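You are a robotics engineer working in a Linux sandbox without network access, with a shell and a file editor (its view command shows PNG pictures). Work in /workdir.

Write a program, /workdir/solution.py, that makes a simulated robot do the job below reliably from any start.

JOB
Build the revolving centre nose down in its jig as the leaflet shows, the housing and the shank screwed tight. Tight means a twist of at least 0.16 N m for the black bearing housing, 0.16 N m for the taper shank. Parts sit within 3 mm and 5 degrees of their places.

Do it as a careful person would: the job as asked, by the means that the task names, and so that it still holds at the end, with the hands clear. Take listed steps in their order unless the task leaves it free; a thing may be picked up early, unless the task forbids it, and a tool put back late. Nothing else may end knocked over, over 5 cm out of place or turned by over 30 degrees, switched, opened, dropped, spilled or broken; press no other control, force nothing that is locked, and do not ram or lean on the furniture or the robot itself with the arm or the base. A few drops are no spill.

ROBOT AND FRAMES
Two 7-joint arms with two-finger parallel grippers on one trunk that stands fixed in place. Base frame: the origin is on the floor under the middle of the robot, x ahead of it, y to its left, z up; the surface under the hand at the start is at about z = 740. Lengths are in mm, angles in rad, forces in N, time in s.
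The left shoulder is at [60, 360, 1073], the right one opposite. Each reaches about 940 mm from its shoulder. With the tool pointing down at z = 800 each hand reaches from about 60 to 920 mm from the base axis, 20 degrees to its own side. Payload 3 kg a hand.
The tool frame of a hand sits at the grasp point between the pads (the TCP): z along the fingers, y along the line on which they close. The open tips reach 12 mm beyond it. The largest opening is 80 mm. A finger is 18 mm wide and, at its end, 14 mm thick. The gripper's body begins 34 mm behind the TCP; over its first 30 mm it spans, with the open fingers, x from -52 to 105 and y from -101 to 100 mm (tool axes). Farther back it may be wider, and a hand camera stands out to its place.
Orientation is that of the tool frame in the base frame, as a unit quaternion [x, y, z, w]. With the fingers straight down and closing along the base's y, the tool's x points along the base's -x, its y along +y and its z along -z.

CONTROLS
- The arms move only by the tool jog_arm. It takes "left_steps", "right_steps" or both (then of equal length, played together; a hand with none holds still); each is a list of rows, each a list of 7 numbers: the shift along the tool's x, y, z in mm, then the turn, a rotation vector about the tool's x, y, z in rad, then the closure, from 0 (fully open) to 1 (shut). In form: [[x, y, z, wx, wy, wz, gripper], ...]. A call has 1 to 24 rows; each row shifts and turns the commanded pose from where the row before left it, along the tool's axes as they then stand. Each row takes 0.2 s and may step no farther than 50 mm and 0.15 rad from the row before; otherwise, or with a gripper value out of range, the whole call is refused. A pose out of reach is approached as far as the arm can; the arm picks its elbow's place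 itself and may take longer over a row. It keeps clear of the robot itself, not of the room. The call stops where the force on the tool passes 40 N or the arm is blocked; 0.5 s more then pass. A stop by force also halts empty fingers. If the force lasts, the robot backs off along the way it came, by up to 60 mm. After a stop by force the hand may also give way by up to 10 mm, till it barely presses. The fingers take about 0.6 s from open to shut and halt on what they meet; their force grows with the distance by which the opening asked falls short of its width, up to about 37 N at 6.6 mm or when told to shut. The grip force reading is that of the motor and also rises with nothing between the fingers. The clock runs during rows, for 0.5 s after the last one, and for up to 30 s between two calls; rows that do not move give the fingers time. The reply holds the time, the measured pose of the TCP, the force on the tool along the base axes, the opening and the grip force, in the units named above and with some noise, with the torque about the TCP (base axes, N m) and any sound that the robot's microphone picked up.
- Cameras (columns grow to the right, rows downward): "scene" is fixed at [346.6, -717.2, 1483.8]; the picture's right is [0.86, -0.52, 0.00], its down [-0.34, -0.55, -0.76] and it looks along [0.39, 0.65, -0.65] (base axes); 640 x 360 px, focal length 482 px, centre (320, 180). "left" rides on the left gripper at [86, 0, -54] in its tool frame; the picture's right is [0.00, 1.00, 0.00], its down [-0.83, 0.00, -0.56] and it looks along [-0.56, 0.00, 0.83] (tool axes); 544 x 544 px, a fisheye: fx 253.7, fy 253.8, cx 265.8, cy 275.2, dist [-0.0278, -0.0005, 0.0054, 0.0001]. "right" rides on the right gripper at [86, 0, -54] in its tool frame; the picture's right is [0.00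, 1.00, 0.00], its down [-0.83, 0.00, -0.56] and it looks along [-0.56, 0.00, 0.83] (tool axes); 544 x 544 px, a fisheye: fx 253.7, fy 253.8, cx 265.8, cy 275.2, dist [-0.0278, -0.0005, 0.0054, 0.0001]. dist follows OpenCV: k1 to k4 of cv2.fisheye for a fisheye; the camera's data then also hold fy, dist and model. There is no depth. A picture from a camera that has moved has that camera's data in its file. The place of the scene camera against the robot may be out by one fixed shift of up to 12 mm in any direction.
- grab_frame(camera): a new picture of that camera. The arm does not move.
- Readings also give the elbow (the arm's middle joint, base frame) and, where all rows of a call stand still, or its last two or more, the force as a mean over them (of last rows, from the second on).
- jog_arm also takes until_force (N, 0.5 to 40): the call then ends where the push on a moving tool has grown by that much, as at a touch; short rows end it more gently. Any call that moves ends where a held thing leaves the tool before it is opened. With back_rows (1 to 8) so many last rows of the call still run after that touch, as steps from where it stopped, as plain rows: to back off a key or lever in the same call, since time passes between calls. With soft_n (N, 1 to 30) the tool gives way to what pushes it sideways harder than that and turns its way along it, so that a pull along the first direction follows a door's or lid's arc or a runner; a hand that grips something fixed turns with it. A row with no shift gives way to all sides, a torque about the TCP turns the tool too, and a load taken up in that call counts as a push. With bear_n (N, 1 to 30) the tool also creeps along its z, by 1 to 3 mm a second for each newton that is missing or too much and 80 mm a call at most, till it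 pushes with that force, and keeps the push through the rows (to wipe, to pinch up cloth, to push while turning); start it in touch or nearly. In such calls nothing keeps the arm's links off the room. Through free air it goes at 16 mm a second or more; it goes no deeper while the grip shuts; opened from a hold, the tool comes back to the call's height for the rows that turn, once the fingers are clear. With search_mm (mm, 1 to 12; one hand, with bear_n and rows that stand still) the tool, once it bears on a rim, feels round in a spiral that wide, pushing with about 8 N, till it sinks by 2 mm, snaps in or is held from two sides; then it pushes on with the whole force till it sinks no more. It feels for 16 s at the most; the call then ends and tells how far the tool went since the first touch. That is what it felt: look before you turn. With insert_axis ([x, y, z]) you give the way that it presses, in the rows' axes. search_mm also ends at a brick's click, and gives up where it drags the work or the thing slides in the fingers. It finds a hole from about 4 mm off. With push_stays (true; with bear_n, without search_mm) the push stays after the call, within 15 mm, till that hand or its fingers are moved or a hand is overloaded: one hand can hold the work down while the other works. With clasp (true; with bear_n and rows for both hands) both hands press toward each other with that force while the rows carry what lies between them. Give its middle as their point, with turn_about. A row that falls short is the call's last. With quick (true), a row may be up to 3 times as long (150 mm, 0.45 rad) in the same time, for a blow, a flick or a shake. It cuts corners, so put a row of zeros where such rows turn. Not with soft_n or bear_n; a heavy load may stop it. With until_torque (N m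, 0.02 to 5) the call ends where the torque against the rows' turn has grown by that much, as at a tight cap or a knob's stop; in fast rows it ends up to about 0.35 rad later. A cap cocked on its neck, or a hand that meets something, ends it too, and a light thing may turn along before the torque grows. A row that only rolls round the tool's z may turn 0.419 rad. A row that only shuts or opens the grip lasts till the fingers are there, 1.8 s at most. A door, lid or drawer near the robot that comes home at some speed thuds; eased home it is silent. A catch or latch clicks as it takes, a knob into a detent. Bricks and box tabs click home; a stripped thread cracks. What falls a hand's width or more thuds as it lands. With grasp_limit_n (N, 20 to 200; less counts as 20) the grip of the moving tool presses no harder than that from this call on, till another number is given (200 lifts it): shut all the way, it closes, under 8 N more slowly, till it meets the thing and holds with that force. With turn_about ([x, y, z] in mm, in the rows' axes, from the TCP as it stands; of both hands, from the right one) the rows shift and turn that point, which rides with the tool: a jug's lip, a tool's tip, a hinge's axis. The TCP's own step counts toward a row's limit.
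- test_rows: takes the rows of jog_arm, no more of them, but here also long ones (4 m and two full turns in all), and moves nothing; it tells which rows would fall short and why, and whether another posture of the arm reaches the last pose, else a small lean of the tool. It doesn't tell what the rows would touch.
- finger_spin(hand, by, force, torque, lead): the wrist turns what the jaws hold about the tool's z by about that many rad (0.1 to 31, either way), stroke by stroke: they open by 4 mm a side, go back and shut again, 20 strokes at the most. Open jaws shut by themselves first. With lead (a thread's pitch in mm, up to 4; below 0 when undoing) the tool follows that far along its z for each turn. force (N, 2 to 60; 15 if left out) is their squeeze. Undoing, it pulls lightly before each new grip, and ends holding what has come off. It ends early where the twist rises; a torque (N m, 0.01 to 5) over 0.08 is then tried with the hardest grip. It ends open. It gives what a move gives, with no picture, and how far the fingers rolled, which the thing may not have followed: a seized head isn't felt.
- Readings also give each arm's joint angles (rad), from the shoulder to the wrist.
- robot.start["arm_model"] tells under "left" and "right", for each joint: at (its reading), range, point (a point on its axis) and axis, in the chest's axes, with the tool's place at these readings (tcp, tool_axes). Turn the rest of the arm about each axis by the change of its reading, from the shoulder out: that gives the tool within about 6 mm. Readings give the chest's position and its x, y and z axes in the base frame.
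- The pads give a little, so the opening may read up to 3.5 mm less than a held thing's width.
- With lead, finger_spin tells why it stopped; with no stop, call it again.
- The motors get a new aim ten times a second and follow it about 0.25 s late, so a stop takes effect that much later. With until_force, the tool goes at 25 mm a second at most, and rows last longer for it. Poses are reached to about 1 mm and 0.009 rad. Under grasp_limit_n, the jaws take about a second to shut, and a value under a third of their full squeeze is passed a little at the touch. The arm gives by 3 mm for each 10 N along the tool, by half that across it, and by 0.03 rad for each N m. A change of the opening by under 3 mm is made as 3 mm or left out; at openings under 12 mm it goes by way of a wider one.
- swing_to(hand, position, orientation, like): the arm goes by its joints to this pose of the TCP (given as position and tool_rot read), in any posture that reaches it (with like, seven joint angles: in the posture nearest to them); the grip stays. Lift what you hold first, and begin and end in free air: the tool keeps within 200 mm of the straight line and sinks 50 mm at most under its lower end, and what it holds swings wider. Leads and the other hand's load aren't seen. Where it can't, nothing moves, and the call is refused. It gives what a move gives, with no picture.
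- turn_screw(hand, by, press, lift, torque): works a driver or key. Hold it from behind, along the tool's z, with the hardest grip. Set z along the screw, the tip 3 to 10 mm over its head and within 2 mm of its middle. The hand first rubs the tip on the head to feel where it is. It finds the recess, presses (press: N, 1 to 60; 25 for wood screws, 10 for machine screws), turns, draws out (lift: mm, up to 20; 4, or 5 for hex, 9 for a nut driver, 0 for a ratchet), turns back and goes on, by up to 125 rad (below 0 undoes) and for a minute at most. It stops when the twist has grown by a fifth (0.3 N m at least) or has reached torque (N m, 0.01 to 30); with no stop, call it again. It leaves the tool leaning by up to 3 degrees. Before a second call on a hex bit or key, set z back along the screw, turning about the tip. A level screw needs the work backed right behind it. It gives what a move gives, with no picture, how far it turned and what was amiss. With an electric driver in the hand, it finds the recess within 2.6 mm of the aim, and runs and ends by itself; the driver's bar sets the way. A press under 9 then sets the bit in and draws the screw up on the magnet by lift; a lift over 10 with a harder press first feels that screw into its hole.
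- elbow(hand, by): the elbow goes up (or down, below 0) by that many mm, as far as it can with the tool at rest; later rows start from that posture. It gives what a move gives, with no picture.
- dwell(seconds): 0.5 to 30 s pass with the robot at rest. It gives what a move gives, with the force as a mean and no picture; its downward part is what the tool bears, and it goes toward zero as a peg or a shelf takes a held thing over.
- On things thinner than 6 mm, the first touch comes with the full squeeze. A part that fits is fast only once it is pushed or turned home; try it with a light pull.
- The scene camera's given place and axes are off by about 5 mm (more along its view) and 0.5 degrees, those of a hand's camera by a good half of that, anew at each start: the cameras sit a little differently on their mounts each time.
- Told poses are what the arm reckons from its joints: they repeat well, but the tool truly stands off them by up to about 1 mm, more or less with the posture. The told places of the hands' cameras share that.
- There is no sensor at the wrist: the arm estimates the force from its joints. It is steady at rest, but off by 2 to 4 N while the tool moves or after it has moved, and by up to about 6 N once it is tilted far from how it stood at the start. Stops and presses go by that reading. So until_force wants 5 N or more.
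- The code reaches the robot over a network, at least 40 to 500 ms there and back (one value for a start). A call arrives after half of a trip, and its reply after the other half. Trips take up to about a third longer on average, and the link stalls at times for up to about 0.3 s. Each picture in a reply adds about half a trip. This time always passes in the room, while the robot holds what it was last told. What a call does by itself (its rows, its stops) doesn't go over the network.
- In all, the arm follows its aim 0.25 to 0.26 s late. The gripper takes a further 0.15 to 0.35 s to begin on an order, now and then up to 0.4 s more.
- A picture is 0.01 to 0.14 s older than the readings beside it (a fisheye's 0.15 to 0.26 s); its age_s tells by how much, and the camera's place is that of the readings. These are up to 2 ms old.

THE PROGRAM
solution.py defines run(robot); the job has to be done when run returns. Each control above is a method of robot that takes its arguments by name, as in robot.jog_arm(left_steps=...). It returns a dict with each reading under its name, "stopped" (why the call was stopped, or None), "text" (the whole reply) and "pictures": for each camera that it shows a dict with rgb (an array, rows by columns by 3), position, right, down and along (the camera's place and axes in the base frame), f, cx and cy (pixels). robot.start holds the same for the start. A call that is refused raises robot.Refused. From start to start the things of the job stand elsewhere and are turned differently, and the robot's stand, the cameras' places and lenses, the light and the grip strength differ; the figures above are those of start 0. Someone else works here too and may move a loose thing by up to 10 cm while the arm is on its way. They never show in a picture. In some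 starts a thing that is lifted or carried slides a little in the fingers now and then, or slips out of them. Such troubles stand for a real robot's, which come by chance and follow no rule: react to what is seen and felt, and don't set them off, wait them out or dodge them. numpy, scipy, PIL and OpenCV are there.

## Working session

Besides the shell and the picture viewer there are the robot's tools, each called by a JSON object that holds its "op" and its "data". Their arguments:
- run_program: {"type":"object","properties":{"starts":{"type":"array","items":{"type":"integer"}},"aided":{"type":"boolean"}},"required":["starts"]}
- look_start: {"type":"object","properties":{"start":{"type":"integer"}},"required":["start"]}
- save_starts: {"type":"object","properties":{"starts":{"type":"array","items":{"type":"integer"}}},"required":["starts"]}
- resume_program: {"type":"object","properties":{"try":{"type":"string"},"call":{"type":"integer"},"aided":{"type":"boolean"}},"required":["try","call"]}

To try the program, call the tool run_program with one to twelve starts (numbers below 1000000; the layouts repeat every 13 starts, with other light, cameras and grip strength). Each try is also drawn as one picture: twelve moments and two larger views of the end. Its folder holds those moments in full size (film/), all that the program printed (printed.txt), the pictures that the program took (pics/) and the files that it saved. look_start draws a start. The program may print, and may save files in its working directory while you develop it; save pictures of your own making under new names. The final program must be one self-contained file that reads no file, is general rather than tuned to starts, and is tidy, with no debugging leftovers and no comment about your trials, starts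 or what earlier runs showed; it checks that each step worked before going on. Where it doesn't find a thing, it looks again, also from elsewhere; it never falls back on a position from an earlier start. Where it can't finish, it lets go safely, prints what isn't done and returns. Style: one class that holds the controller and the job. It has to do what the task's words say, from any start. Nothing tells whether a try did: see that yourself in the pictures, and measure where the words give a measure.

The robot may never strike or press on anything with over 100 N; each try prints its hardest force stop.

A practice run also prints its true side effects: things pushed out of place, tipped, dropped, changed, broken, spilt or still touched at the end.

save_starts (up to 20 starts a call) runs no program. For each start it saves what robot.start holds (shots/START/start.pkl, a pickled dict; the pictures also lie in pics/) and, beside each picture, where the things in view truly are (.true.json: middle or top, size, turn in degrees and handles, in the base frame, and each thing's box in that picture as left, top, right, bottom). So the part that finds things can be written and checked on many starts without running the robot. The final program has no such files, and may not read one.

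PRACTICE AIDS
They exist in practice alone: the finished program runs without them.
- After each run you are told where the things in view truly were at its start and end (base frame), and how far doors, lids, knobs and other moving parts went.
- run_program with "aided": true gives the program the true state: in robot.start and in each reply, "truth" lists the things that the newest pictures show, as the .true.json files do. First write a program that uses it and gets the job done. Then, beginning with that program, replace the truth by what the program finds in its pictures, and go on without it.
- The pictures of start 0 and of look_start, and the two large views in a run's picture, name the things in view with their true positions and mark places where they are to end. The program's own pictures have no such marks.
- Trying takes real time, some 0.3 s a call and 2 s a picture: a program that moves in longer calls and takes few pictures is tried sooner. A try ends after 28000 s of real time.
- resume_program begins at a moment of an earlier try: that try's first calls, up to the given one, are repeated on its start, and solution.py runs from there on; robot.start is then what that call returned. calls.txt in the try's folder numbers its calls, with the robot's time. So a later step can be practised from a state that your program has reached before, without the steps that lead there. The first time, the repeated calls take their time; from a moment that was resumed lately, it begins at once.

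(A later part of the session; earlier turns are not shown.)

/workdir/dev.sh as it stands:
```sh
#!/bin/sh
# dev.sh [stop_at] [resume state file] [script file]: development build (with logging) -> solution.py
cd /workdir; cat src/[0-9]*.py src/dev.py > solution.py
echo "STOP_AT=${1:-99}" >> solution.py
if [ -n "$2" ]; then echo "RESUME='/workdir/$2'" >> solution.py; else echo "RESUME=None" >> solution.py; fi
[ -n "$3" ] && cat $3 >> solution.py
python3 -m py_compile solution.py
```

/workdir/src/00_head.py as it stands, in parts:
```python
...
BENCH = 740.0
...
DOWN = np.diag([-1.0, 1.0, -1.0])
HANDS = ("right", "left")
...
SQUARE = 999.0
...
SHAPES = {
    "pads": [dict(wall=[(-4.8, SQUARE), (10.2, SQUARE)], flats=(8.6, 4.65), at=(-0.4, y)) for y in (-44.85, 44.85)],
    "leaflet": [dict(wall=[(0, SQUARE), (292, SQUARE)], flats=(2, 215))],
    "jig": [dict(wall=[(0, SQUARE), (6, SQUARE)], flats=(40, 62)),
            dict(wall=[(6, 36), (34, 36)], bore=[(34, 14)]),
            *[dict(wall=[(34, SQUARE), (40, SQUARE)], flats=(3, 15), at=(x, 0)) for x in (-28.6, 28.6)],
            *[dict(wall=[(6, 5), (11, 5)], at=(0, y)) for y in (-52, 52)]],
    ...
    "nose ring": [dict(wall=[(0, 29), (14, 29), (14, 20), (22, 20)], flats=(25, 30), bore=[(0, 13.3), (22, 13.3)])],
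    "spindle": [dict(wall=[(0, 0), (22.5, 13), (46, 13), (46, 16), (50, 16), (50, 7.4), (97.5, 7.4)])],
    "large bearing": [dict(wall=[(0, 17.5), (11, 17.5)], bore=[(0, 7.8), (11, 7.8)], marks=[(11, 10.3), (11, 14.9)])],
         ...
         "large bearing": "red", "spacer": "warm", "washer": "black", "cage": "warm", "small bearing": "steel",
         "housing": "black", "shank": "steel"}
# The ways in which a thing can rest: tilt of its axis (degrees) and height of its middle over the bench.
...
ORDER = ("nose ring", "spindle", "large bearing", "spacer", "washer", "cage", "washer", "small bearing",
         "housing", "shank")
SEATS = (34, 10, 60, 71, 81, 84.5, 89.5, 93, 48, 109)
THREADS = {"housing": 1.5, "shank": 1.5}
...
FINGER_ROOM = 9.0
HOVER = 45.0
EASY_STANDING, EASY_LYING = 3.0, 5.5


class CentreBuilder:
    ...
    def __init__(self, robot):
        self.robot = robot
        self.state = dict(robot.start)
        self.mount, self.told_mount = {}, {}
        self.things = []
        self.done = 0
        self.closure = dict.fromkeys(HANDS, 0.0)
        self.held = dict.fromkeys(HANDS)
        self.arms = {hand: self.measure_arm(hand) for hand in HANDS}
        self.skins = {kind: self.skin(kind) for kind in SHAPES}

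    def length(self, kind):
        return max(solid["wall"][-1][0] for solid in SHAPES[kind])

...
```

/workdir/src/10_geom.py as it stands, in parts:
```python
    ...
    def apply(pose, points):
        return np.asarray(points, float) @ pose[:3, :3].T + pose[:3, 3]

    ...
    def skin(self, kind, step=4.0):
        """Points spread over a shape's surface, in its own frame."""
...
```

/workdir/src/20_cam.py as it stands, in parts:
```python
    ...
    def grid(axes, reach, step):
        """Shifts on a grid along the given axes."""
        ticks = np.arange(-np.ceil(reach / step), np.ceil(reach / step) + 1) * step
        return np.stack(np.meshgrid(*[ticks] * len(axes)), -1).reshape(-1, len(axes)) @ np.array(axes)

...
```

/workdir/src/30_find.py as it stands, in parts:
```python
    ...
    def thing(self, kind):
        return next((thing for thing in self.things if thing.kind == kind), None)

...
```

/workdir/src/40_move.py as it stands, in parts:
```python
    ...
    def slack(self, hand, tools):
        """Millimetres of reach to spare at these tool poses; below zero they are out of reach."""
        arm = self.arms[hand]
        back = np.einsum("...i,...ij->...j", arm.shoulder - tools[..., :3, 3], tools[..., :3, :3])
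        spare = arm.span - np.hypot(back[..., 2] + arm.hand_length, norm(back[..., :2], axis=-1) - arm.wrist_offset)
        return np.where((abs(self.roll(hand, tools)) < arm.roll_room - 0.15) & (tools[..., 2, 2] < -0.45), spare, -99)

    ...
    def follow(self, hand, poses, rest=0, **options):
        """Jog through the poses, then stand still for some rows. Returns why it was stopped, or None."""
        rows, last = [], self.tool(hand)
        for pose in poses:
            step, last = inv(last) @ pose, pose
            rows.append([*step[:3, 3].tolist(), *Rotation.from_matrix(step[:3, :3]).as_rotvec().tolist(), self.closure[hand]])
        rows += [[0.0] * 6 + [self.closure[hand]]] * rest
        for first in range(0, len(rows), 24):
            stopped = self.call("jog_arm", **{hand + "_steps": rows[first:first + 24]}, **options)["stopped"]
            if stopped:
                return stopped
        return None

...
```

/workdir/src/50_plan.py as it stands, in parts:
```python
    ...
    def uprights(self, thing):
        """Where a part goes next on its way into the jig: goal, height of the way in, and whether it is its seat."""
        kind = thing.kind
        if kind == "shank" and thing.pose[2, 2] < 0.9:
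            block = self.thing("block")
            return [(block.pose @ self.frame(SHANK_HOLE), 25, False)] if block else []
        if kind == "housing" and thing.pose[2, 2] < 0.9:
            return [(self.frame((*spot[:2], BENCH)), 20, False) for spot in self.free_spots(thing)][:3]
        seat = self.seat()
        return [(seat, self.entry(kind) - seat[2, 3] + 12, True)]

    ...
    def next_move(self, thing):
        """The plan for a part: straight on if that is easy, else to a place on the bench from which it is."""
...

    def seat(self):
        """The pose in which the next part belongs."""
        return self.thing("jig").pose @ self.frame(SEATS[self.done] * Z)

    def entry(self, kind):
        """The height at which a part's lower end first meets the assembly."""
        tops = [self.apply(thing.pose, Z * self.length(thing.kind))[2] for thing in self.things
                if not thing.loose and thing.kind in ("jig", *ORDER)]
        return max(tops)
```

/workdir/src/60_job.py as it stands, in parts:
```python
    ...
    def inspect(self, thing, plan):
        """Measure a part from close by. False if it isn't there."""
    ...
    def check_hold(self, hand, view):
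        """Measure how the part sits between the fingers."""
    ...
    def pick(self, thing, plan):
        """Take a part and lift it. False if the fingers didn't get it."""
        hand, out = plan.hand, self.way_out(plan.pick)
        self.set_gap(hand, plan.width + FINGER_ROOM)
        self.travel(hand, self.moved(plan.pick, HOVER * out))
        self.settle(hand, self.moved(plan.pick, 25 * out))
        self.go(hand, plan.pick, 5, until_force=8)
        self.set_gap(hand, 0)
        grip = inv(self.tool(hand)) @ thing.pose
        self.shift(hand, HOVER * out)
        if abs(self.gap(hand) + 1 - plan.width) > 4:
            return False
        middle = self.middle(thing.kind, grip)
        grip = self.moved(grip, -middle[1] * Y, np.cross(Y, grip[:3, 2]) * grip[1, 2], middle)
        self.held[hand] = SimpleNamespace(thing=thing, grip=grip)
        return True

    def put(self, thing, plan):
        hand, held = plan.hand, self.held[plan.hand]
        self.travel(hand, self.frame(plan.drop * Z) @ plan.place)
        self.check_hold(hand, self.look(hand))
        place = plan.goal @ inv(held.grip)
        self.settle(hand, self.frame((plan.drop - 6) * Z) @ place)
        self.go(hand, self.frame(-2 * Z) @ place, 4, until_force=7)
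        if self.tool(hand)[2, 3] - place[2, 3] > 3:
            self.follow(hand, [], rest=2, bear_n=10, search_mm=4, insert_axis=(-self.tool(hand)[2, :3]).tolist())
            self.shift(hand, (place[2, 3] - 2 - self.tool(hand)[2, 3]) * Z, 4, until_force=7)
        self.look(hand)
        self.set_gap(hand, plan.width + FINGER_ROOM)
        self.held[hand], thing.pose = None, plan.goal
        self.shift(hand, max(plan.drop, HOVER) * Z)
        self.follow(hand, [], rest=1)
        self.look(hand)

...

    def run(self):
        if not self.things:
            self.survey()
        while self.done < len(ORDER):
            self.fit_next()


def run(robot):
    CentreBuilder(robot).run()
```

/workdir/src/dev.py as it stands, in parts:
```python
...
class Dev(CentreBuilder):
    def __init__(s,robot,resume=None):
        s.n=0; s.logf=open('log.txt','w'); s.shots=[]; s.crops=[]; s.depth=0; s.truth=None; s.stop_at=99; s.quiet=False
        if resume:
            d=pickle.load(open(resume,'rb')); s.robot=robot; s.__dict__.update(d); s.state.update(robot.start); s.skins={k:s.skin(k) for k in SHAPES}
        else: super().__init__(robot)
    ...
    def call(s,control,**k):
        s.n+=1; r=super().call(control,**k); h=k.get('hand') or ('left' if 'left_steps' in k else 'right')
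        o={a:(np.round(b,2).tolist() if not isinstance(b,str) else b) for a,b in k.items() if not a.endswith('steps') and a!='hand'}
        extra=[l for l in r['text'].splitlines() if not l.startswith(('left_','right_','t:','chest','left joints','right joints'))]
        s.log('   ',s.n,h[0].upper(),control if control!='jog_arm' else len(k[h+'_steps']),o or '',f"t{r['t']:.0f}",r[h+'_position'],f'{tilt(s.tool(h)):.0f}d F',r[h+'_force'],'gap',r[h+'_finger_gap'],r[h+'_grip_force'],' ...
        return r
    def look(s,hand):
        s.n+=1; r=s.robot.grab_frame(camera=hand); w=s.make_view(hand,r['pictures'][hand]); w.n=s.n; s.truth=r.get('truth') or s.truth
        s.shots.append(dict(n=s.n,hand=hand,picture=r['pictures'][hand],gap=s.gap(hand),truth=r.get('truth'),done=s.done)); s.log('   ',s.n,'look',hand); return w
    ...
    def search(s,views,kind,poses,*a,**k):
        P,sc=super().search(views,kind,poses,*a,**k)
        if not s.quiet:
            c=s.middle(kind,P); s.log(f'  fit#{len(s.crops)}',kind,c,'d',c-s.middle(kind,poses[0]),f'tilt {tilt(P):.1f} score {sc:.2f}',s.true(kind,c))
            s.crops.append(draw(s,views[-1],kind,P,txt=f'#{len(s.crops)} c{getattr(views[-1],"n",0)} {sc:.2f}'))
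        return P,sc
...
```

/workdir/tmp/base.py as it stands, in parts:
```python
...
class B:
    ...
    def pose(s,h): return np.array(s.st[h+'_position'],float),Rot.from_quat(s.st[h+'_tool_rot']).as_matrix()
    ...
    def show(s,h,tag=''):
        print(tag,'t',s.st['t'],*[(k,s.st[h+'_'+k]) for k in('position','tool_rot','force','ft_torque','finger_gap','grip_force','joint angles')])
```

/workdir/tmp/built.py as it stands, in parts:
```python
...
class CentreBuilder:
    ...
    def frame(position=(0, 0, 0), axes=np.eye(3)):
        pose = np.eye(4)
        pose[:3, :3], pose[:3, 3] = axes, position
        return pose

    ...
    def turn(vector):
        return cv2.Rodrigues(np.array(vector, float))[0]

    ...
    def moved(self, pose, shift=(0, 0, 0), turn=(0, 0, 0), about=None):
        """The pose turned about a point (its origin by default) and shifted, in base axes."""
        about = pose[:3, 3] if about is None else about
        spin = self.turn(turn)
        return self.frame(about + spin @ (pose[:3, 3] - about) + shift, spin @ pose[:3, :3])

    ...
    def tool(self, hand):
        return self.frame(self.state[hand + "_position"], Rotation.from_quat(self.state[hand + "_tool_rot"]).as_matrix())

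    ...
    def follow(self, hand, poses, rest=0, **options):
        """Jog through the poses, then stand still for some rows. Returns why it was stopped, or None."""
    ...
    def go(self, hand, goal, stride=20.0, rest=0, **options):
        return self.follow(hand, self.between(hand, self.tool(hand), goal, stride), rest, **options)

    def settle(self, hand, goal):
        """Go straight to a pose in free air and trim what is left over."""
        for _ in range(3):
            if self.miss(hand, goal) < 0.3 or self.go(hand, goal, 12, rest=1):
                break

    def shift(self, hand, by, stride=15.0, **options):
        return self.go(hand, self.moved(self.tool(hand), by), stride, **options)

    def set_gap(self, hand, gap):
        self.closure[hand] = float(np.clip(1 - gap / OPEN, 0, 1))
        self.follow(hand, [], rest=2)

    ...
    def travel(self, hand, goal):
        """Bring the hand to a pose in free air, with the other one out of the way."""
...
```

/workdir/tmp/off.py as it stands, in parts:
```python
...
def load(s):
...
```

{"op": "run_program", "data": {"starts": [7], "aided": true}}

```text
start 7: the program ran to its end; ended at 204 s after 86 calls; force stops 0; side effects: none; picture: runs/006_start7/film.png
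truly, at the start (base frame, mm): bronze nose ring middle [847.0, -253.0, 751.0], turned 152.0 degrees; pointed spindle middle [688.0, -231.0, 756.0], turned -26.0 degrees; large ball bearing middle [709.0, 206.0, 745.0], turned 147.0 degrees; bronze spacer middle [865.0, 94.0, 745.0], turned -145.0 degrees; black thrust washer middle [805.0, 140.0, 762.0], turned -90.0 degrees; ball cage middle [809.0, 94.0, 750.0], turned -90.0 degrees; black thrust washer middle [805.0, 0.0, 762.0], turned -90.0 degrees; small ball bearing middle [654.0, -108.0, 744.0], turned 177.0 degrees; black bearing housing middle [673.0, -341.0, 764.0], turned 114.0 degrees; taper shank middle [854.0, -574.0, 751.0], turned -10.0 degrees
truly, at the end (base frame, mm): bronze nose ring middle [770.0, -161.0, 787.0], turned -90.0 degrees; pointed spindle middle [770.0, -161.0, 799.0], turned 84.0 degrees; large ball bearing middle [770.0, -161.0, 845.0], turned 73.0 degrees; bronze spacer middle [865.0, 94.0, 745.0], turned -145.0 degrees; black thrust washer middle [805.0, 140.0, 762.0], turned -90.0 degrees; ball cage middle [809.0, 94.0, 750.0], turned -90.0 degrees; black thrust washer middle [805.0, 0.0, 762.0], turned -90.0 degrees; small ball bearing middle [654.0, -108.0, 744.0], turned 177.0 degrees; black bearing housing middle [673.0, -341.0, 764.0], turned 114.0 degrees; taper shank middle [854.0, -574.0, 751.0], turned -10.0 degrees; leaflet middle [1003.0, -112.0, 873.0], turned -88.0 degrees
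done 3 calls 86 real 155s
```

```bash
cd /workdir; ls runs/006_start7 | head -30; cut -c1-260 runs/006_start7/log.txt | sed -n '14,140p'
```

```text
calls.txt
film
film.png
fits0.png
log.txt
pics
printed.txt
shots.pkl
solution.py
state14.pkl
state39.pkl
state61.pkl
state86.pkl
    13 L 12  t31 [720.7, 99.9, 980.1] 0d F [0.3, 1.1, 1.5] gap 80.0 0.1  
    14 look left
stock [('leaflet', [971.0, -115.0, 873.0], 0.0), ('jig', [769.0, -163.0, 760.0], 0.68), ('block', [759.0, -458.0, 766.0], 0.75), ('rack', [802.0, 68.0, 751.0], 0.61), ('large bearing', [708.0, 204.0, 746.0], 0.81), ('nose ring', [847.0, -255.0, 751.0], 0.67), 
## state14 done=0
  plan nose ring 0.1s right 0>0 w50 cost 0.9 pick [ 846.78 -254.97  759.  ] place [ 769.28 -162.61  793.  ] final True
 > inspect
    15 L 19  t50 [478.3, 412.1, 1029.9] 0d F [0.0, -1.7, -0.4] gap 80.0 0.1  
    16 R 24  t56 [859.3, -324.6, 803.7] 0d F [0.3, -0.3, 1.7] gap 80.0 0.0  
    17 R 1  t57 [859.4, -324.5, 804.1] 0d F [0.3, -0.3, 1.6] gap 80.0 0.1  
    18 look right
    19 R 7  t60 [847.5, -254.1, 803.7] 0d F [0.3, 0.4, 0.2] gap 80.0 0.1  
    20 look right
  fit#0 nose ring [ 847.07 -253.1   751.  ] d [0.29 1.86 0.  ] tilt 0.0 score 0.62 true [847.0, -253.0, 751.0] tilt 0 yaw 152.0
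 < inspect True
  plan nose ring 0.1s right 0>0 w50 cost 0.9 pick [ 847.07 -253.1   759.  ] place [ 769.28 -162.61  793.  ] final True
 > pick
    21 R 2  t63 [847.5, -254.1, 803.7] 0d F [0.4, 0.4, 0.2] gap 59.1 0.1  
    22 R 6  t65 [846.9, -253.2, 804.5] 0d F [0.2, 0.0, -1.5] gap 59.1 0.1  
    23 R 3  t66 [847.0, -253.2, 783.6] 0d F [0.7, -1.5, 0.3] gap 59.1 0.0  
    24 R 2  t68 [847.2, -253.1, 784.0] 0d F [1.0, -0.3, -0.4] gap 59.1 0.1  
    25 R 2  t69 [847.2, -253.2, 784.0] 0d F [0.6, 0.0, 0.0] gap 59.1 0.0  
    26 R 6 {'until_force': 8} t71 [846.8, -253.5, 759.0] 0d F [0.4, -1.4, 1.2] gap 59.1 0.1  
    27 R 2  t72 [848.0, -253.1, 758.8] 0d F [-0.3, -2.2, 0.6] gap 50.0 37.8  
    28 R 4  t74 [846.8, -253.0, 803.7] 0d F [1.8, -0.5, -3.3] gap 50.0 37.8  
 < pick True
 > put
    29 R 19  t79 [769.5, -162.3, 810.5] 0d F [1.5, -0.2, -2.0] gap 50.0 38.0  
    30 look right
 > check_hold
  fit#1 nose ring [ 768.67 -162.89  802.67] d [-0.   -0.23 -0.55] tilt 0.5 score 0.56 true [770.0, -164.0, 803.0] tilt 0 yaw -90.0
    31 R 2  t81 [769.7, -162.0, 805.6] 0d F [0.4, -1.6, -2.9] gap 50.0 38.3  
    32 R 2  t82 [769.0, -161.1, 805.4] 0d F [0.0, -0.5, -3.9] gap 50.0 37.6  
    33 R 2  t84 [769.5, -161.6, 805.8] 1d F [0.7, -1.3, -1.7] gap 50.0 37.6  
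    34 R 4 {'until_force': 7} t85 [769.5, -161.7, 795.0] 0d F [0.4, -0.7, -1.5] gap 50.0 37.9 STOP stopped in row 4 (right hand): the force on the tool changed by as much as was asked; the commanded pose now lies on the row's line, as far along as the tool got
    35 look right
    36 R 2  t87 [769.6, -161.6, 795.1] 0d F [0.0, -0.8, 0.3] gap 58.9 0.1  
    37 R 4  t89 [769.2, -161.2, 839.6] 0d F [0.0, -0.1, -0.1] gap 58.9 0.1  
    38 R 1  t90 [769.2, -161.3, 839.6] 0d F [0.4, -0.5, -0.3] gap 58.9 0.0  
    39 look right
## state39 done=1
  plan spindle 0.3s right 25>60 w15 cost 4.5 pick [ 671.13 -266.54  762.86] place [ 766.88 -161.61  835.5 ] final True
 > inspect
    40 R 10  t94 [696.4, -201.4, 807.8] 25d F [1.0, -2.0, 2.3] gap 58.9 0.1  
    41 look right
    42 R 7  t97 [665.6, -263.6, 807.4] 25d F [0.3, -1.0, 0.5] gap 58.9 0.0  
    43 look right
  fit#2 spindle [ 687.27 -231.23  756.2 ] d [-0.32  3.03  0.  ] tilt 83.6 score 0.44 true [688.0, -231.0, 756.0] tilt 84 yaw -26.0
 < inspect True
  plan spindle 0.2s right 25>60 w15 cost 4.5 pick [ 669.55 -262.83  762.86] place [ 766.88 -161.61  835.5 ] final True
 > pick
    44 R 2  t100 [665.6, -263.6, 807.4] 25d F [0.3, -1.0, 0.5] gap 23.9 0.1  
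    45 R 5  t102 [664.4, -260.7, 807.1] 25d F [0.5, -1.5, 1.2] gap 23.9 0.0  
    46 R 3  t104 [666.6, -261.1, 787.4] 24d F [0.3, -1.2, 1.6] gap 23.9 0.1  
    47 R 2  t105 [666.7, -261.1, 787.5] 25d F [1.8, -1.6, 1.9] gap 23.9 0.1  
    48 R 5 {'until_force': 8} t107 [669.9, -262.6, 763.9] 25d F [0.5, -1.2, 1.9] gap 23.9 0.0  
    49 R 2  t109 [669.7, -262.6, 764.0] 25d F [-0.1, -0.9, 1.9] gap 14.4 38.1  
    50 R 3  t110 [664.1, -260.9, 807.7] 25d F [1.0, -2.1, -1.5] gap 14.4 38.4  
 < pick True
 > put
    51 R 23  t116 [766.3, -160.7, 894.2] 60d F [-0.1, 1.3, -1.5] gap 14.4 38.0  
    52 look right
 > check_hold
  fit#3 spindle [ 770.36 -163.21  860.18] d [ 1.64 -0.68  2.89] tilt 0.4 score 0.78 true [771.0, -163.0, 857.0] tilt 0 yaw 72.0
    53 R 2  t118 [764.4, -160.6, 884.4] 60d F [1.1, 0.1, 0.1] gap 14.4 38.7  
    54 R 14 {'until_force': 7} t122 [764.9, -159.5, 836.8] 60d F [1.4, 3.0, 1.2] gap 14.4 37.8 STOP stopped in row 14 (right hand): the force on the tool changed by as much as was asked; the commanded pose now lies on the row's line, as far along as the tool g
    55 R 2 {'bear_n': 10, 'search_mm': 4, 'insert_axis': [-0.86, 0.01, 0.51]} t139 [764.8, -158.3, 836.6] 60d F [2.8, -2.8, 7.0] gap 14.4 38.4  the right tool went since the first touch: [0.0, 1.3, -0.4]
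    56 R 2 {'until_force': 7} t140 [764.9, -158.3, 836.5] 60d F [0.5, -0.8, 0.6] gap 14.4 38.0 STOP stopped in row 2 (right hand): the force on the tool changed by as much as was asked; the commanded pose now lies on the row's line, as far along as the tool go
    57 look right
    58 R 2  t143 [764.9, -158.0, 836.5] 60d F [0.6, -0.4, 0.0] gap 24.5 0.0  
    59 R 4  t144 [764.5, -157.9, 893.8] 60d F [1.2, 2.3, 0.2] gap 24.5 0.2  
    60 R 1  t146 [764.6, -157.9, 894.0] 60d F [0.7, 2.5, 0.2] gap 24.5 0.1  
    61 look right
## state61 done=2
  plan large bearing 0.1s right 30>30 w35 cost 2.9 pick [708.65 204.04 755.21] place [ 769.51 -162.84  815.21] final True
 > inspect
    62 R 19  t151 [648.6, 169.0, 800.7] 30d F [1.7, -2.1, 2.3] gap 24.5 0.1  
    63 look right
    64 R 7  t154 [708.6, 204.2, 800.2] 30d F [-0.9, -1.4, 2.1] gap 24.5 0.2  
    65 look right
  fit#4 large bearing [707.4 205.8 745.5] d [-0.97  1.93  0.  ] tilt 0.0 score 0.89 true [709.0, 206.0, 745.0] tilt 0 yaw 147.0
 < inspect True
  plan large bearing 0.1s right 30>30 w35 cost 2.9 pick [707.68 205.96 755.21] place [ 769.51 -162.84  815.21] final True
 > pick
    66 R 2  t156 [708.6, 204.2, 800.2] 30d F [-0.9, -1.5, 2.1] gap 44.5 0.0  
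    67 R 5  t158 [707.6, 206.2, 800.0] 30d F [0.9, -1.0, 1.1] gap 44.5 0.2  
    68 R 3  t160 [707.7, 206.6, 780.3] 30d F [1.5, -0.7, 2.0] gap 44.5 0.1  
    69 R 2  t161 [708.5, 205.7, 780.5] 30d F [-0.4, -0.8, 1.7] gap 44.5 0.1  
    70 R 2  t162 [707.0, 206.0, 780.6] 30d F [0.2, -1.5, 2.8] gap 44.5 0.1  
    71 R 6 {'until_force': 8} t164 [707.8, 206.2, 754.8] 30d F [0.2, -2.0, 2.4] gap 44.5 0.1  
    72 R 2  t166 [707.9, 206.0, 754.8] 30d F [-0.3, -2.5, 2.2] gap 33.6 37.8  
    73 R 4  t168 [707.9, 204.9, 799.2] 30d F [0.8, -1.8, 1.2] gap 33.6 37.6  
 < pick True
 > put
    74 R 20  t173 [768.2, -161.9, 875.4] 30d F [1.8, 0.8, 0.0] gap 33.6 38.3  
    75 look right
 > check_hold
  fit#5 large bearing [ 767.2  -162.23  866.1 ] d [ 0.85 -0.86 -0.16] tilt 1.0 score 0.82 true [769.0, -163.0, 866.0] tilt 0 yaw 73.0
    76 R 2  t175 [769.2, -162.6, 868.7] 29d F [1.1, 0.0, -0.4] gap 33.6 37.6  
    77 R 2  t176 [768.6, -161.8, 868.5] 29d F [1.2, 0.1, -0.4] gap 33.6 37.9  
    78 R 2  t177 [769.3, -162.6, 868.6] 29d F [1.0, 0.4, -0.3] gap 33.6 37.6  
    79 R 14 {'until_force': 7} t179 [769.8, -162.2, 863.0] 29d F [0.8, 0.3, -0.3] gap 33.6 37.6 STOP stopped in row 4 (right hand): the force on the tool changed by as much as was asked; the commanded pose now lies on the row's line, as far along as the tool g
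    80 R 2 {'bear_n': 10, 'search_mm': 4, 'insert_axis': [-0.49, -0.01, 0.87]} t196 [767.7, -164.3, 855.5] 29d F [6.4, 4.2, 5.3] gap 33.6 37.7  the right tool went since the first touch: [-2.1, -2.2, -7.5]
    81 R 11 {'until_force': 7} t198 [768.0, -163.1, 854.4] 29d F [3.5, 1.9, -1.1] gap 33.6 37.8 STOP stopped in row 3 (right hand): the force on the tool changed by as much as was asked; the commanded pose now lies on the row's line, as far along as the tool g
    82 look right
    83 R 2  t200 [768.2, -164.1, 855.3] 29d F [1.3, 0.0, -0.4] gap 43.7 0.0  
    84 R 4  t202 [768.5, -164.1, 914.0] 29d F [1.1, 0.6, 0.8] gap 43.7 0.0  
    85 R 1  t203 [768.0, -164.0, 914.4] 29d F [0.4, 1.4, 0.7] gap 43.7 0.1  
    86 look right
## state86 done=3
```

View /workdir/runs/006_start7/fits0.png

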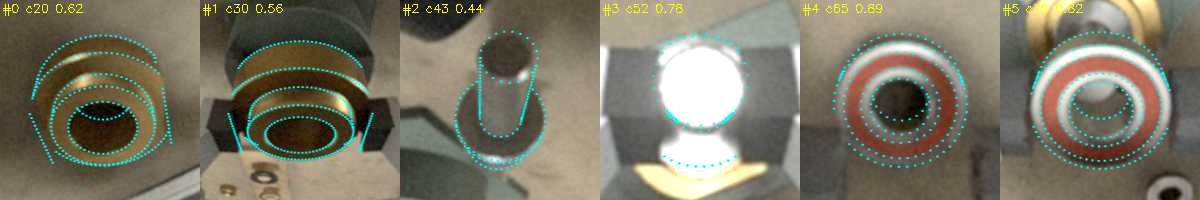

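```bash
cd /workdir; cat > tmp/show.py <<'E'
# show.py run_dir cols size [x0,y0,x1,y1] n n n ... : hand pictures of a dev run by call number -> tmp/a.png
import sys,pickle,cv2,numpy as np
d=pickle.load(open(sys.argv[1]+'/shots.pkl','rb')); cols,S=int(sys.argv[2]),int(sys.argv[3]); a=sys.argv[4:]; box=(0,0,544,544)
if ',' in a[0]: box=tuple(map(int,a.pop(0).split(',')))
ims=[]
for s in d['shots']:
    if str(s['n']) in a:
        im=np.ascontiguousarray(np.asarray(s['picture']['rgb'])[box[1]:box[3],box[0]:box[2],::-1]); im=cv2.resize(im,(S,S*im.shape[0]//im.shape[1]),interpolation=cv2.INTER_CUBIC)
        cv2.putText(im,str(s['n']),(3,14),0,.5,(0,255,255),1); ims.append(im)
ims+=[ims[0]*0]*(-len(ims)%cols)
cv2.imwrite('/workdir/tmp/a.png',np.vstack([np.hstack(ims[i:i+cols]) for i in range(0,len(ims),cols)]))
E
python3 tmp/show.py runs/006_start7 3 420 130,130,410,410 39 52 57 61 82 86
```

```text
(no output)
```

View /workdir/tmp/a.png

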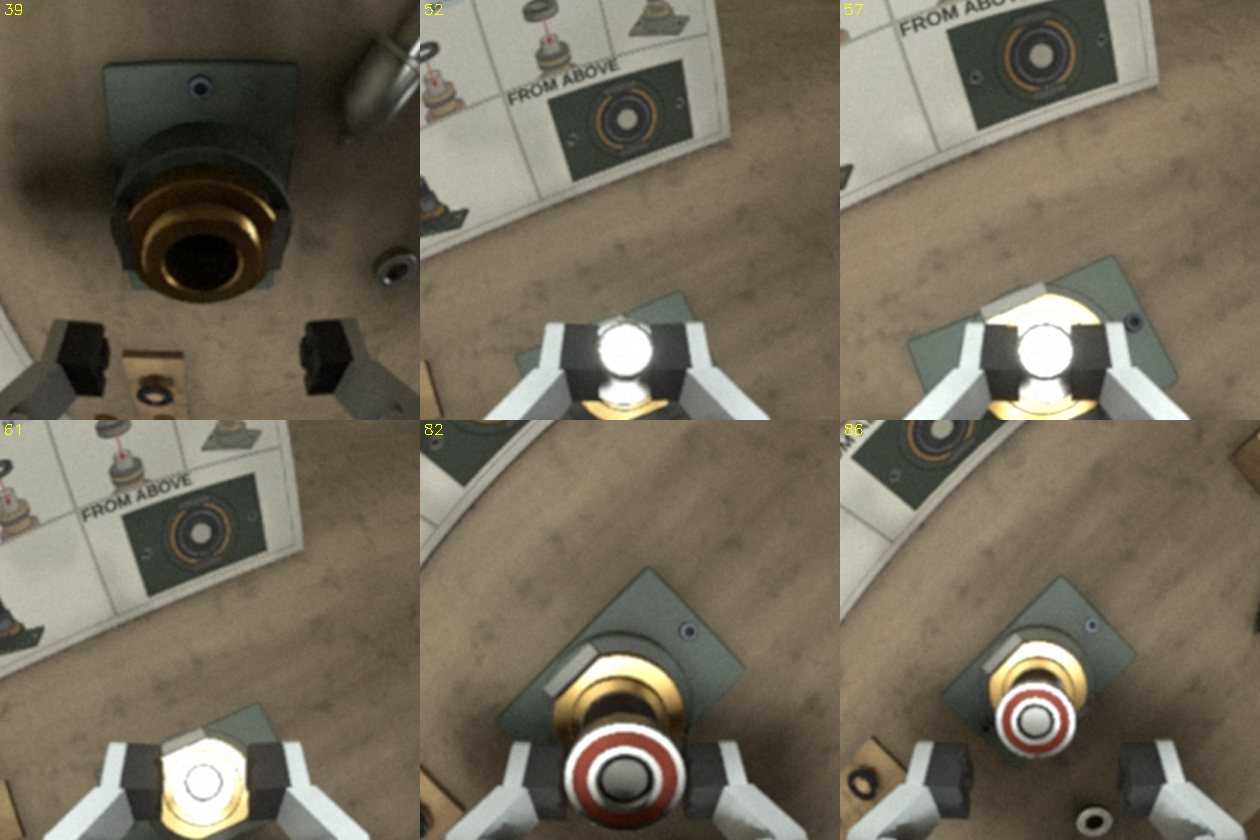

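```bash
cd /workdir; cat > tmp/s1.py <<'E'
def script(v):
    h='right'; c=np.array([769.3,-161.3,0])
    v.thing('large bearing').pose[2,3]=839
    v.set_gap(h,80)
    for yaw in (0,90):
        v.travel(h,v.frame(c+(0,0,890),v.turn(Z*np.radians(yaw))@DOWN)); v.look(h)
    v.travel(h,v.frame(c+(0,0,880),DOWN)); v.set_gap(h,19); v.settle(h,v.frame(c+(0,0,868),DOWN))
    for f in (6,10,14,20,28):
        v.go(h,v.frame(c+(0,0,815),DOWN),4,until_force=f)
    v.follow(h,[],rest=5,bear_n=15)
    v.shift(h,Z*60); v.set_gap(h,80); v.look(h)
E
./dev.sh 99 runs/006_start7/state86.pkl tmp/s1.py; tail -3 runs/006_start7/calls.txt
```

```text
84 201.8 s jog_arm
85 202.9 s jog_arm
86 203.3 s grab_frame
```

{"op": "resume_program", "data": {"try": "006_start7", "call": 86, "aided": true}}

```text
start 7: the program ran to its end; ended at 242 s after 19 calls; force stops 0; side effects: none; picture: runs/007_start7/film.png
truly, at the start (base frame, mm): bronze nose ring middle [847.0, -253.0, 751.0], turned 152.0 degrees; pointed spindle middle [688.0, -231.0, 756.0], turned -26.0 degrees; large ball bearing middle [709.0, 206.0, 745.0], turned 147.0 degrees; bronze spacer middle [865.0, 94.0, 745.0], turned -145.0 degrees; black thrust washer middle [805.0, 140.0, 762.0], turned -90.0 degrees; ball cage middle [809.0, 94.0, 750.0], turned -90.0 degrees; black thrust washer middle [805.0, 0.0, 762.0], turned -90.0 degrees; small ball bearing middle [654.0, -108.0, 744.0], turned 177.0 degrees; black bearing housing middle [673.0, -341.0, 764.0], turned 114.0 degrees; taper shank middle [854.0, -574.0, 751.0], turned -10.0 degrees
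truly, at the end (base frame, mm): bronze nose ring middle [770.0, -161.0, 787.0], turned -90.0 degrees; pointed spindle middle [770.0, -161.0, 799.0], turned 84.0 degrees; large ball bearing middle [770.0, -161.0, 807.0], turned 74.0 degrees; bronze spacer middle [865.0, 94.0, 745.0], turned -145.0 degrees; black thrust washer middle [805.0, 140.0, 762.0], turned -90.0 degrees; ball cage middle [809.0, 94.0, 750.0], turned -90.0 degrees; black thrust washer middle [805.0, 0.0, 762.0], turned -90.0 degrees; small ball bearing middle [654.0, -108.0, 744.0], turned 177.0 degrees; black bearing housing middle [673.0, -341.0, 764.0], turned 114.0 degrees; taper shank middle [854.0, -574.0, 751.0], turned -10.0 degrees; leaflet middle [1003.0, -112.0, 873.0], turned -88.0 degrees
done 3 calls 105 real 36s
```

```bash
cd /workdir; python3 - <<'E'
p='/workdir/src/dev.py'; s=open(p).read()
s=s.replace("'STOP '+str(r['stopped']) if r['stopped'] else ''","'STOP '+str(r['stopped']).replace('the force on the tool changed by as much as was asked','TOUCH').split('; the commanded')[0].replace('stopped in ','').replace(' (right hand)','').replace(' (left hand)','') if r['stopped'] else ''")
open(p,'w').write(s)
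E
sed 's/stopped in//; s/(right hand): the force on the tool changed by as much as was asked.*/TOUCH/' runs/007_start7/log.txt | cut -c1-200; python3 tmp/show.py runs/007_start7 3 420 150,150,390,390 89 90 91 92 105
```

```text
    87 R 2  t205 [768.0, -164.0, 914.3] 29d F [0.4, 1.3, 0.7] gap 79.6 0.0  
    88 R 22  t210 [769.7, -161.2, 890.2] 0d F [0.0, -0.8, 0.0] gap 79.6 0.0  
    89 look right
    90 R 16  t215 [769.6, -160.9, 889.4] 0d F [-1.3, -1.2, 2.6] gap 79.6 0.0  
    91 look right
    92 R 16  t220 [769.7, -161.1, 879.9] 0d F [1.3, -1.3, 1.1] gap 79.6 0.1  
    93 R 2  t222 [769.7, -161.2, 879.9] 0d F [1.3, -1.2, 1.0] gap 18.6 0.1  
    94 R 2  t223 [768.8, -161.9, 867.8] 0d F [0.4, -0.1, 2.0] gap 18.6 0.1  
    95 R 2  t225 [769.7, -160.9, 868.3] 0d F [1.3, 0.1, 1.5] gap 18.6 0.1  
    96 R 2  t226 [769.5, -160.8, 868.4] 1d F [0.7, -0.7, 1.0] gap 18.6 0.1  
    97 R 14 {'until_force': 6} t228 [769.5, -160.9, 862.7] 1d F [0.6, -1.5, 1.3] gap 18.6 0.1 STOP  row 4 TOUCH
    98 R 12 {'until_force': 10} t229 [769.8, -161.0, 861.9] 0d F [0.5, -0.9, 1.5] gap 18.6 0.1 STOP  row 3 TOUCH
    99 R 12 {'until_force': 14} t231 [769.6, -160.8, 860.9] 0d F [1.0, -1.1, 1.1] gap 18.6 0.0 STOP  row 4 TOUCH
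    100 R 12 {'until_force': 20} t234 [770.2, -160.2, 825.9] 0d F [-3.3, -2.4, 17.8] gap 18.8 0.2  
    101 R 3 {'until_force': 28} t236 [770.0, -160.2, 825.0] 0d F [-7.7, -0.9, 33.4] gap 18.8 0.4  
    102 R 5 {'bear_n': 15} t238 [770.0, -160.2, 825.0] 0d F [1.1, 1.8, 14.8] gap 18.8 0.4  
    103 R 5  t239 [768.4, -162.0, 875.8] 0d F [0.1, -0.1, 0.2] gap 18.6 0.1  
    104 R 2  t241 [768.8, -161.9, 876.0] 0d F [0.8, 0.2, 0.5] gap 80.0 0.1  
    105 look right
```

View /workdir/tmp/a.png

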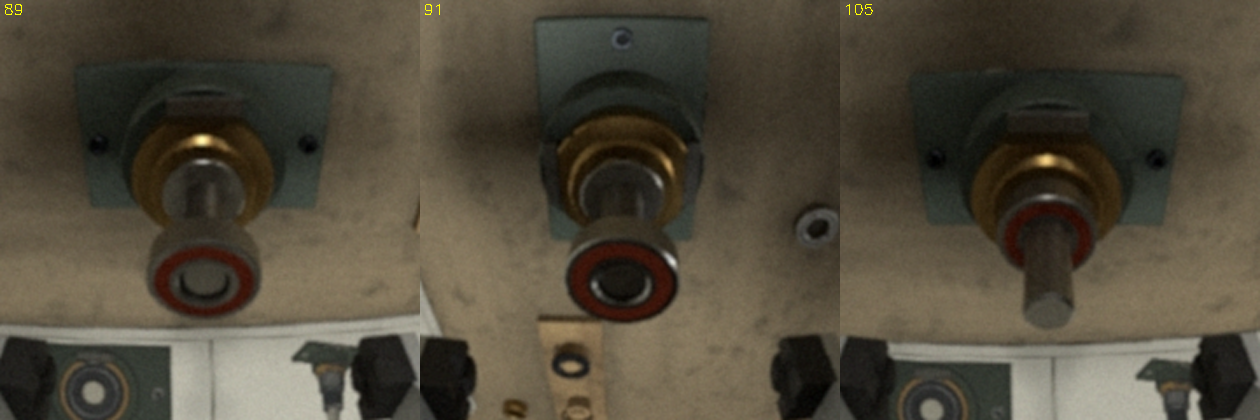

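```bash
cd /workdir; cat > tmp/s1.py <<'E'
def script(v):
    h='right'; c=np.array([769.3,-161.3,0])
    v.thing('large bearing').pose[2,3]=839
    v.travel(h,v.frame(c+(0,0,900),DOWN)); v.set_gap(h,19)
    aim=v.tool(h); aim[:3,:3]=DOWN
    def rel(d,n=1,rest=0,**k):
        nonlocal aim
        aim=v.moved(aim,np.array(d,float)); r=v.call('jog_arm',right_steps=[[*(DOWN@d/n).tolist(),0,0,0,v.closure[h]]]*n+[[0]*6+[v.closure[h]]]*rest,**k)
        T=v.tool(h); print(d,k or '','err',(T[:3,3]-aim[:3,3]).round(1),(1000*Rotation.from_matrix(T[:3,:3]@DOWN).as_rotvec()).round(),r['right_force'],(r['stopped'] or '')[:20]); return r
    for d in [(0,0,0),(0,0,0),(.3,0,0),(.3,0,0),(.3,0,0),(-.3,0,0),(-.3,0,0),(-.3,0,0),(0,.3,0),(0,.3,0),(0,-.6,0),(0,0,-5),(0,0,-5),(0,0,-5),(0,0,-5),(0,0,20),(0,0,-20),(0,0,20),(0,0,-20),(20,0,0),(-20,0,0),(0,0,0),(0,0,-10)]: rel(d)
    print(rel((0,0,-12),4,until_force=20)['text'][:100])
    rel((0,0,0)); rel((0,0,10)); rel((0,0,-6))
    print(rel((0,0,0),6,bear_n=24)['text'][-100:])
    rel((0,0,0)); rel((0,0,10))
E
./dev.sh 99 runs/006_start7/state86.pkl tmp/s1.py
```

```text
(no output)
```

{"op": "resume_program", "data": {"try": "006_start7", "call": 86}}

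```text
start 7: the program ran to its end; ended at 245 s after 32 calls; force stops 0; side effects: centre front is still touched; picture: runs/008_start7/film.png
truly, at the start (base frame, mm): bronze nose ring middle [847.0, -253.0, 751.0], turned 152.0 degrees; pointed spindle middle [688.0, -231.0, 756.0], turned -26.0 degrees; large ball bearing middle [709.0, 206.0, 745.0], turned 147.0 degrees; bronze spacer middle [865.0, 94.0, 745.0], turned -145.0 degrees; black thrust washer middle [805.0, 140.0, 762.0], turned -90.0 degrees; ball cage middle [809.0, 94.0, 750.0], turned -90.0 degrees; black thrust washer middle [805.0, 0.0, 762.0], turned -90.0 degrees; small ball bearing middle [654.0, -108.0, 744.0], turned 177.0 degrees; black bearing housing middle [673.0, -341.0, 764.0], turned 114.0 degrees; taper shank middle [854.0, -574.0, 751.0], turned -10.0 degrees
truly, at the end (base frame, mm): bronze nose ring middle [770.0, -161.0, 787.0], turned -90.0 degrees; pointed spindle middle [770.0, -161.0, 799.0], turned 84.0 degrees; large ball bearing middle [770.0, -161.0, 837.0], turned 73.0 degrees; bronze spacer middle [865.0, 94.0, 745.0], turned -145.0 degrees; black thrust washer middle [805.0, 140.0, 762.0], turned -90.0 degrees; ball cage middle [809.0, 94.0, 750.0], turned -90.0 degrees; black thrust washer middle [805.0, 0.0, 762.0], turned -90.0 degrees; small ball bearing middle [654.0, -108.0, 744.0], turned 177.0 degrees; black bearing housing middle [673.0, -341.0, 764.0], turned 114.0 degrees; taper shank middle [854.0, -574.0, 751.0], turned -10.0 degrees; leaflet middle [1003.0, -112.0, 873.0], turned -88.0 degrees
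(0, 0, 0)  err [0. 0. 0.] [2. 0. 4.] [0.3, -0.5, 1.7] 
(0, 0, 0)  err [0. 0. 0.] [2. 0. 4.] [0.4, -0.4, 1.7] 
(0.3, 0, 0)  err [-0.3  0.   0. ] [2. 0. 4.] [0.3, -0.4, 1.7] 
(0.3, 0, 0)  err [-0.6  0.   0. ] [2. 0. 4.] [0.3, -0.5, 1.7] 
(0.3, 0, 0)  err [-0.9  0.   0. ] [2. 0. 4.] [0.4, -0.4, 1.7] 
(-0.3, 0, 0)  err [-0.6  0.   0. ] [2. 0. 4.] [0.3, -0.4, 1.7] 
(-0.3, 0, 0)  err [-0.3  0.   0. ] [2. 0. 4.] [0.4, -0.4, 1.7] 
(-0.3, 0, 0)  err [0. 0. 0.] [2. 0. 4.] [0.4, -0.5, 1.8] 
(0, 0.3, 0)  err [ 0.  -0.3  0. ] [2. 0. 4.] [0.4, -0.5, 1.7] 
(0, 0.3, 0)  err [-0.6  0.2 -0.1] [2. 0. 4.] [0.9, -0.8, 1.4] 
(0, -0.6, 0)  err [ 0. -0.  0.] [2. 0. 4.] [0.2, -1.5, 0.5] 
(0, 0, -5)  err [-0.1 -0.1 -0.3] [2. 0. 4.] [0.2, -1.3, 0.9] 
(0, 0, -5)  err [-0.1  0.3  0. ] [2. 0. 4.] [1.0, -1.0, 1.2] 
(0, 0, -5)  err [-0.9 -0.4  0.6] [2. 0. 2.] [0.9, -1.4, 1.2] 
(0, 0, -5)  err [-0.5  0.3  0.3] [2. 0. 2.] [0.3, -1.0, 1.8] 
(0, 0, 20)  err [-0.7 -0.  -0.3] [2. 0. 4.] [0.9, -0.2, -0.8] 
(0, 0, -20)  err [-0.3  0.4  0.8] [ 2. -2.  4.] [0.5, -0.6, 1.6] 
(0, 0, 20)  err [-0.7 -0.1 -0.2] [2. 0. 2.] [-0.6, -0.1, 0.2] 
(0, 0, -20)  err [-0.2  0.1  0.3] [2. 0. 2.] [0.5, -0.5, 0.8] 
(20, 0, 0)  err [-1.   0.2  0. ] [2. 2. 4.] [-0.2, -0.9, 1.8] 
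(-20, 0, 0)  err [-1.  -0.8  0.1] [ 2. -2.  2.] [1.4, -1.2, 0.3] 
(0, 0, 0)  err [-0.9 -0.4  0.2] [2. 0. 4.] [1.0, -0.5, 0.8] 
(0, 0, -10)  err [-1.  -0.6 -0.2] [2. 0. 2.] [1.4, -0.3, 0.9] 
(0, 0, -12) {'until_force': 20} err [-0.1  0.4  5. ] [ 4. -2.  4.] [0.8, -1.0, 7.2] 
t: 237.2
left_position: [478.3, 412.2, 1030.0]
left_tool_rot: [-0.003, 1.0, 0.0, 0.001]
left_force: 
(0, 0, 0)  err [-0.1  0.4  5. ] [ 4. -2.  4.] [0.8, -0.9, 7.4] 
(0, 0, 10)  err [-0.3  0.3 -0.1] [2. 0. 2.] [0.0, -0.2, 0.7] 
(0, 0, -6)  err [-0.2  0.2  0.8] [2. 0. 4.] [0.7, -1.5, 3.2] 
(0, 0, 0) {'bear_n': 24} err [-0.2  0.5 -7.2] [ 4. -4.  4.] [-3.4, -2.5, 18.7] 
n: [-0.6, 0.1, 1072.9]
chest axes: [[1.0, 0.0, 0.0005], [0.0, 1.0, -0.0001], [-0.0005, 0.0001, 1.0]]
(0, 0, 0)  err [-0.2  0.5 -7.2] [ 4. -4.  4.] [-3.2, -2.4, 18.5] 
(0, 0, 10)  err [ -0.5   0.6 -17.2] [ 4. -4.  4.] [0.6, -1.0, 2.8] 
done 3 calls 118 real 25s
```

```bash
cd /workdir
python3 - <<'E'
import re
def sub(p,a,b,n=1):
    s=open(p).read(); assert a in s,(p,a); open(p,'w').write(s.replace(a,b) if n==0 else s.replace(a,b,n))
H='/workdir/src/00_head.py'
sub(H,'dict(wall=[(6, 36), (34, 36)], bore=[(34, 14)])','dict(wall=[(6, 36), (36, 36)], bore=[(36, 14)])')
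sub(H,'wall=[(34, SQUARE), (40, SQUARE)]','wall=[(36, SQUARE), (42, SQUARE)]')
sub(H,'(46, 13), (46, 16), (50, 16), (50, 7.4), (97.5, 7.4)','(48, 13), (48, 16), (52, 16), (52, 7.4), (98, 7.4)')
sub(H,'SEATS = (34, 10, 60, 71, 81, 84.5, 89.5, 93, 48, 109)','SEATS = (36, 10, 62, 73, 83, 87, 92, 96, 50, 111)')
sub(H,'HOVER = 45.0','HOVER = 45.0\nFINGERTIP = 12.0\nSTIFFNESS = 1.7')
sub(H,"""        self.skins = {kind: self.skin(kind) for kind in SHAPES}
""","""        self.shapes = dict(SHAPES)
        self.skins = {kind: self.skin(kind) for kind in SHAPES}
""")
sub(H,'for solid in SHAPES[kind])','for solid in self.shapes[kind])')
sub(H,'"housing": "black", "shank": "steel"}','"housing": "black", "shank": "steel", "work": "warm"}')
sub('/workdir/src/10_geom.py','SHAPES[','self.shapes[',0)
sub('/workdir/src/20_cam.py','SHAPES[','self.shapes[',0)
M='/workdir/src/40_move.py'
sub(M,"""        rows, last = [], self.tool(hand)
""","""        force = np.array(self.state[hand + "_force"])
        rows, last = [], self.moved(self.tool(hand), -force / STIFFNESS * (norm(force) > 6))
""")
s=open(M).read(); s=re.sub(r'    def settle.*?\n\n','',s,1,re.S); open(M,'w').write(s)
P='/workdir/src/50_plan.py'
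s=open(P).read(); s=s[:s.index('    def seat(self)')]+'''    def host(self):
        return self.thing("work") or self.thing("jig")

    def seat(self):
        """The pose in which the next part belongs."""
        return self.host().pose @ self.frame(SEATS[self.done] * Z)

'''
s=s.replace("""        seat = self.seat()
        return [(seat, self.entry(kind) - seat[2, 3] + 12, True)]""","""        return [(self.seat(), self.length(self.host().kind) - SEATS[self.done] + 12, True)]""")
open(P,'w').write(s)
sub('/workdir/src/dev.py',"s.skins={k:s.skin(k) for k in SHAPES}","s.shapes={**s.shapes,**SHAPES}; s.skins={k:s.skin(k) for k in s.shapes}")
J='/workdir/src/60_job.py'
s=open(J).read()
s=s[:s.index('    def put(')].replace("        self.settle(hand, self.moved(plan.pick, 25 * out))\n","")+'''    def aim(self, plan):
        """Look at the held part and at its goal. Returns the tool pose that brings the one into the other."""
        view, held = self.look(plan.hand), self.held[plan.hand]
        self.check_hold(plan.hand, view)
        host = self.host() if plan.final else self.thing("block") if plan.goal[2, 3] > BENCH + 1 and plan.goal[2, 2] > 0.9 else None
        if host:
            blockers = [(held.thing.kind, view.tool @ held.grip)] + [("jig", self.thing("jig").pose)] * (host.kind == "work")
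            pose, score = self.search([view], host.kind, [host.pose], self.grid([X, Y], 5, 0.5), blockers=blockers)
            plan.goal = pose @ inv(host.pose) @ plan.goal
            host.pose = pose
        return plan.goal @ inv(held.grip)

    def sink(self, hand, height, force):
        """Lower the tool till it meets this force or has come down to a height. Returns how far above that it is."""
        self.shift(hand, (height - self.tool(hand)[2, 3]) * Z, 5, until_force=force)
        return self.tool(hand)[2, 3] - height

    def feel(self, hand):
        self.follow(hand, [], rest=2, bear_n=9, search_mm=4, insert_axis=(-self.tool(hand)[2, :3]).tolist())

    def put(self, thing, plan):
        hand = plan.hand
        self.travel(hand, self.frame(plan.drop * Z) @ plan.place)
        place = self.aim(plan)
        self.go(hand, self.frame((plan.drop - 6) * Z) @ place, 5)
        left = self.sink(hand, place[2, 3] - 7, 7) - 7
        for _ in range(2):
            if left > (3 if thing.kind in ("nose ring", "spindle") else 11 if thing.kind in THREADS else max(3, plan.drop - 15)):
                self.feel(hand)
                left = self.sink(hand, place[2, 3] - 7, 7) - 7
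        self.look(hand)
        if plan.final and thing.kind in THREADS:
            for _ in range(2):
                self.call("finger_spin", hand=hand, by=31, force=20, torque=0.3, lead=THREADS[thing.kind])
        self.set_gap(hand, plan.width + FINGER_ROOM)
        self.held[hand], thing.pose = None, plan.goal
        self.shift(hand, max(plan.drop, HOVER) * Z, rest=1)
        self.look(hand)

    def press(self, thing):
        """Push a ring home with the fingertips on both sides of the shaft. Returns how far above its seat it stays."""
        top = self.apply(self.seat(), (self.length(thing.kind) + FINGERTIP) * Z)
        hand = max(HANDS, key=lambda hand: self.slack(hand, self.frame(top, DOWN)))
        above = self.frame(self.apply(self.host().pose, (self.length("work") + FINGERTIP + 20) * Z), DOWN)
        self.set_gap(hand, 19)
        self.travel(hand, above)
        left = self.sink(hand, top[2] - 25, 30) - 25
        self.go(hand, above)
        return left

    def add_to_work(self, thing):
        """Make a seated part one with the assembly."""
        seat = SEATS[self.done]
        solids = [{key: [(h + seat, r) for h, r in value] if key != "flats" else value for key, value in solid.items()}
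                  for solid in SHAPES[thing.kind]]
        self.things.remove(thing)
        if not self.done:
            self.things.append(SimpleNamespace(kind="work", pose=self.host().pose, loose=False))
        self.shapes["work"] = self.shapes.get("work", []) + solids
        self.skins["work"] = self.skin("work")
        self.done += 1

    def fit_next(self):
        thing = next(thing for thing in self.things if thing.loose and thing.kind == ORDER[self.done])
        for _ in range(4):
            plan = self.next_move(thing)
            if not (thing.kind == "shank" and thing.pose[2, 2] > 0.9):
                assert self.inspect(thing, plan)
            plan = self.next_move(thing)
            assert self.pick(thing, plan)
            self.put(thing, plan)
            if plan.final:
                if self.length(thing.kind) < 20:
                    self.press(thing)
                self.add_to_work(thing)
                return

'''+s[s.index('    def run(self)'):]
open(J,'w').write(s)
E
./dev.sh
```

```text
<stdin>:23: DeprecationWarning: 'count' is passed as positional argument
```

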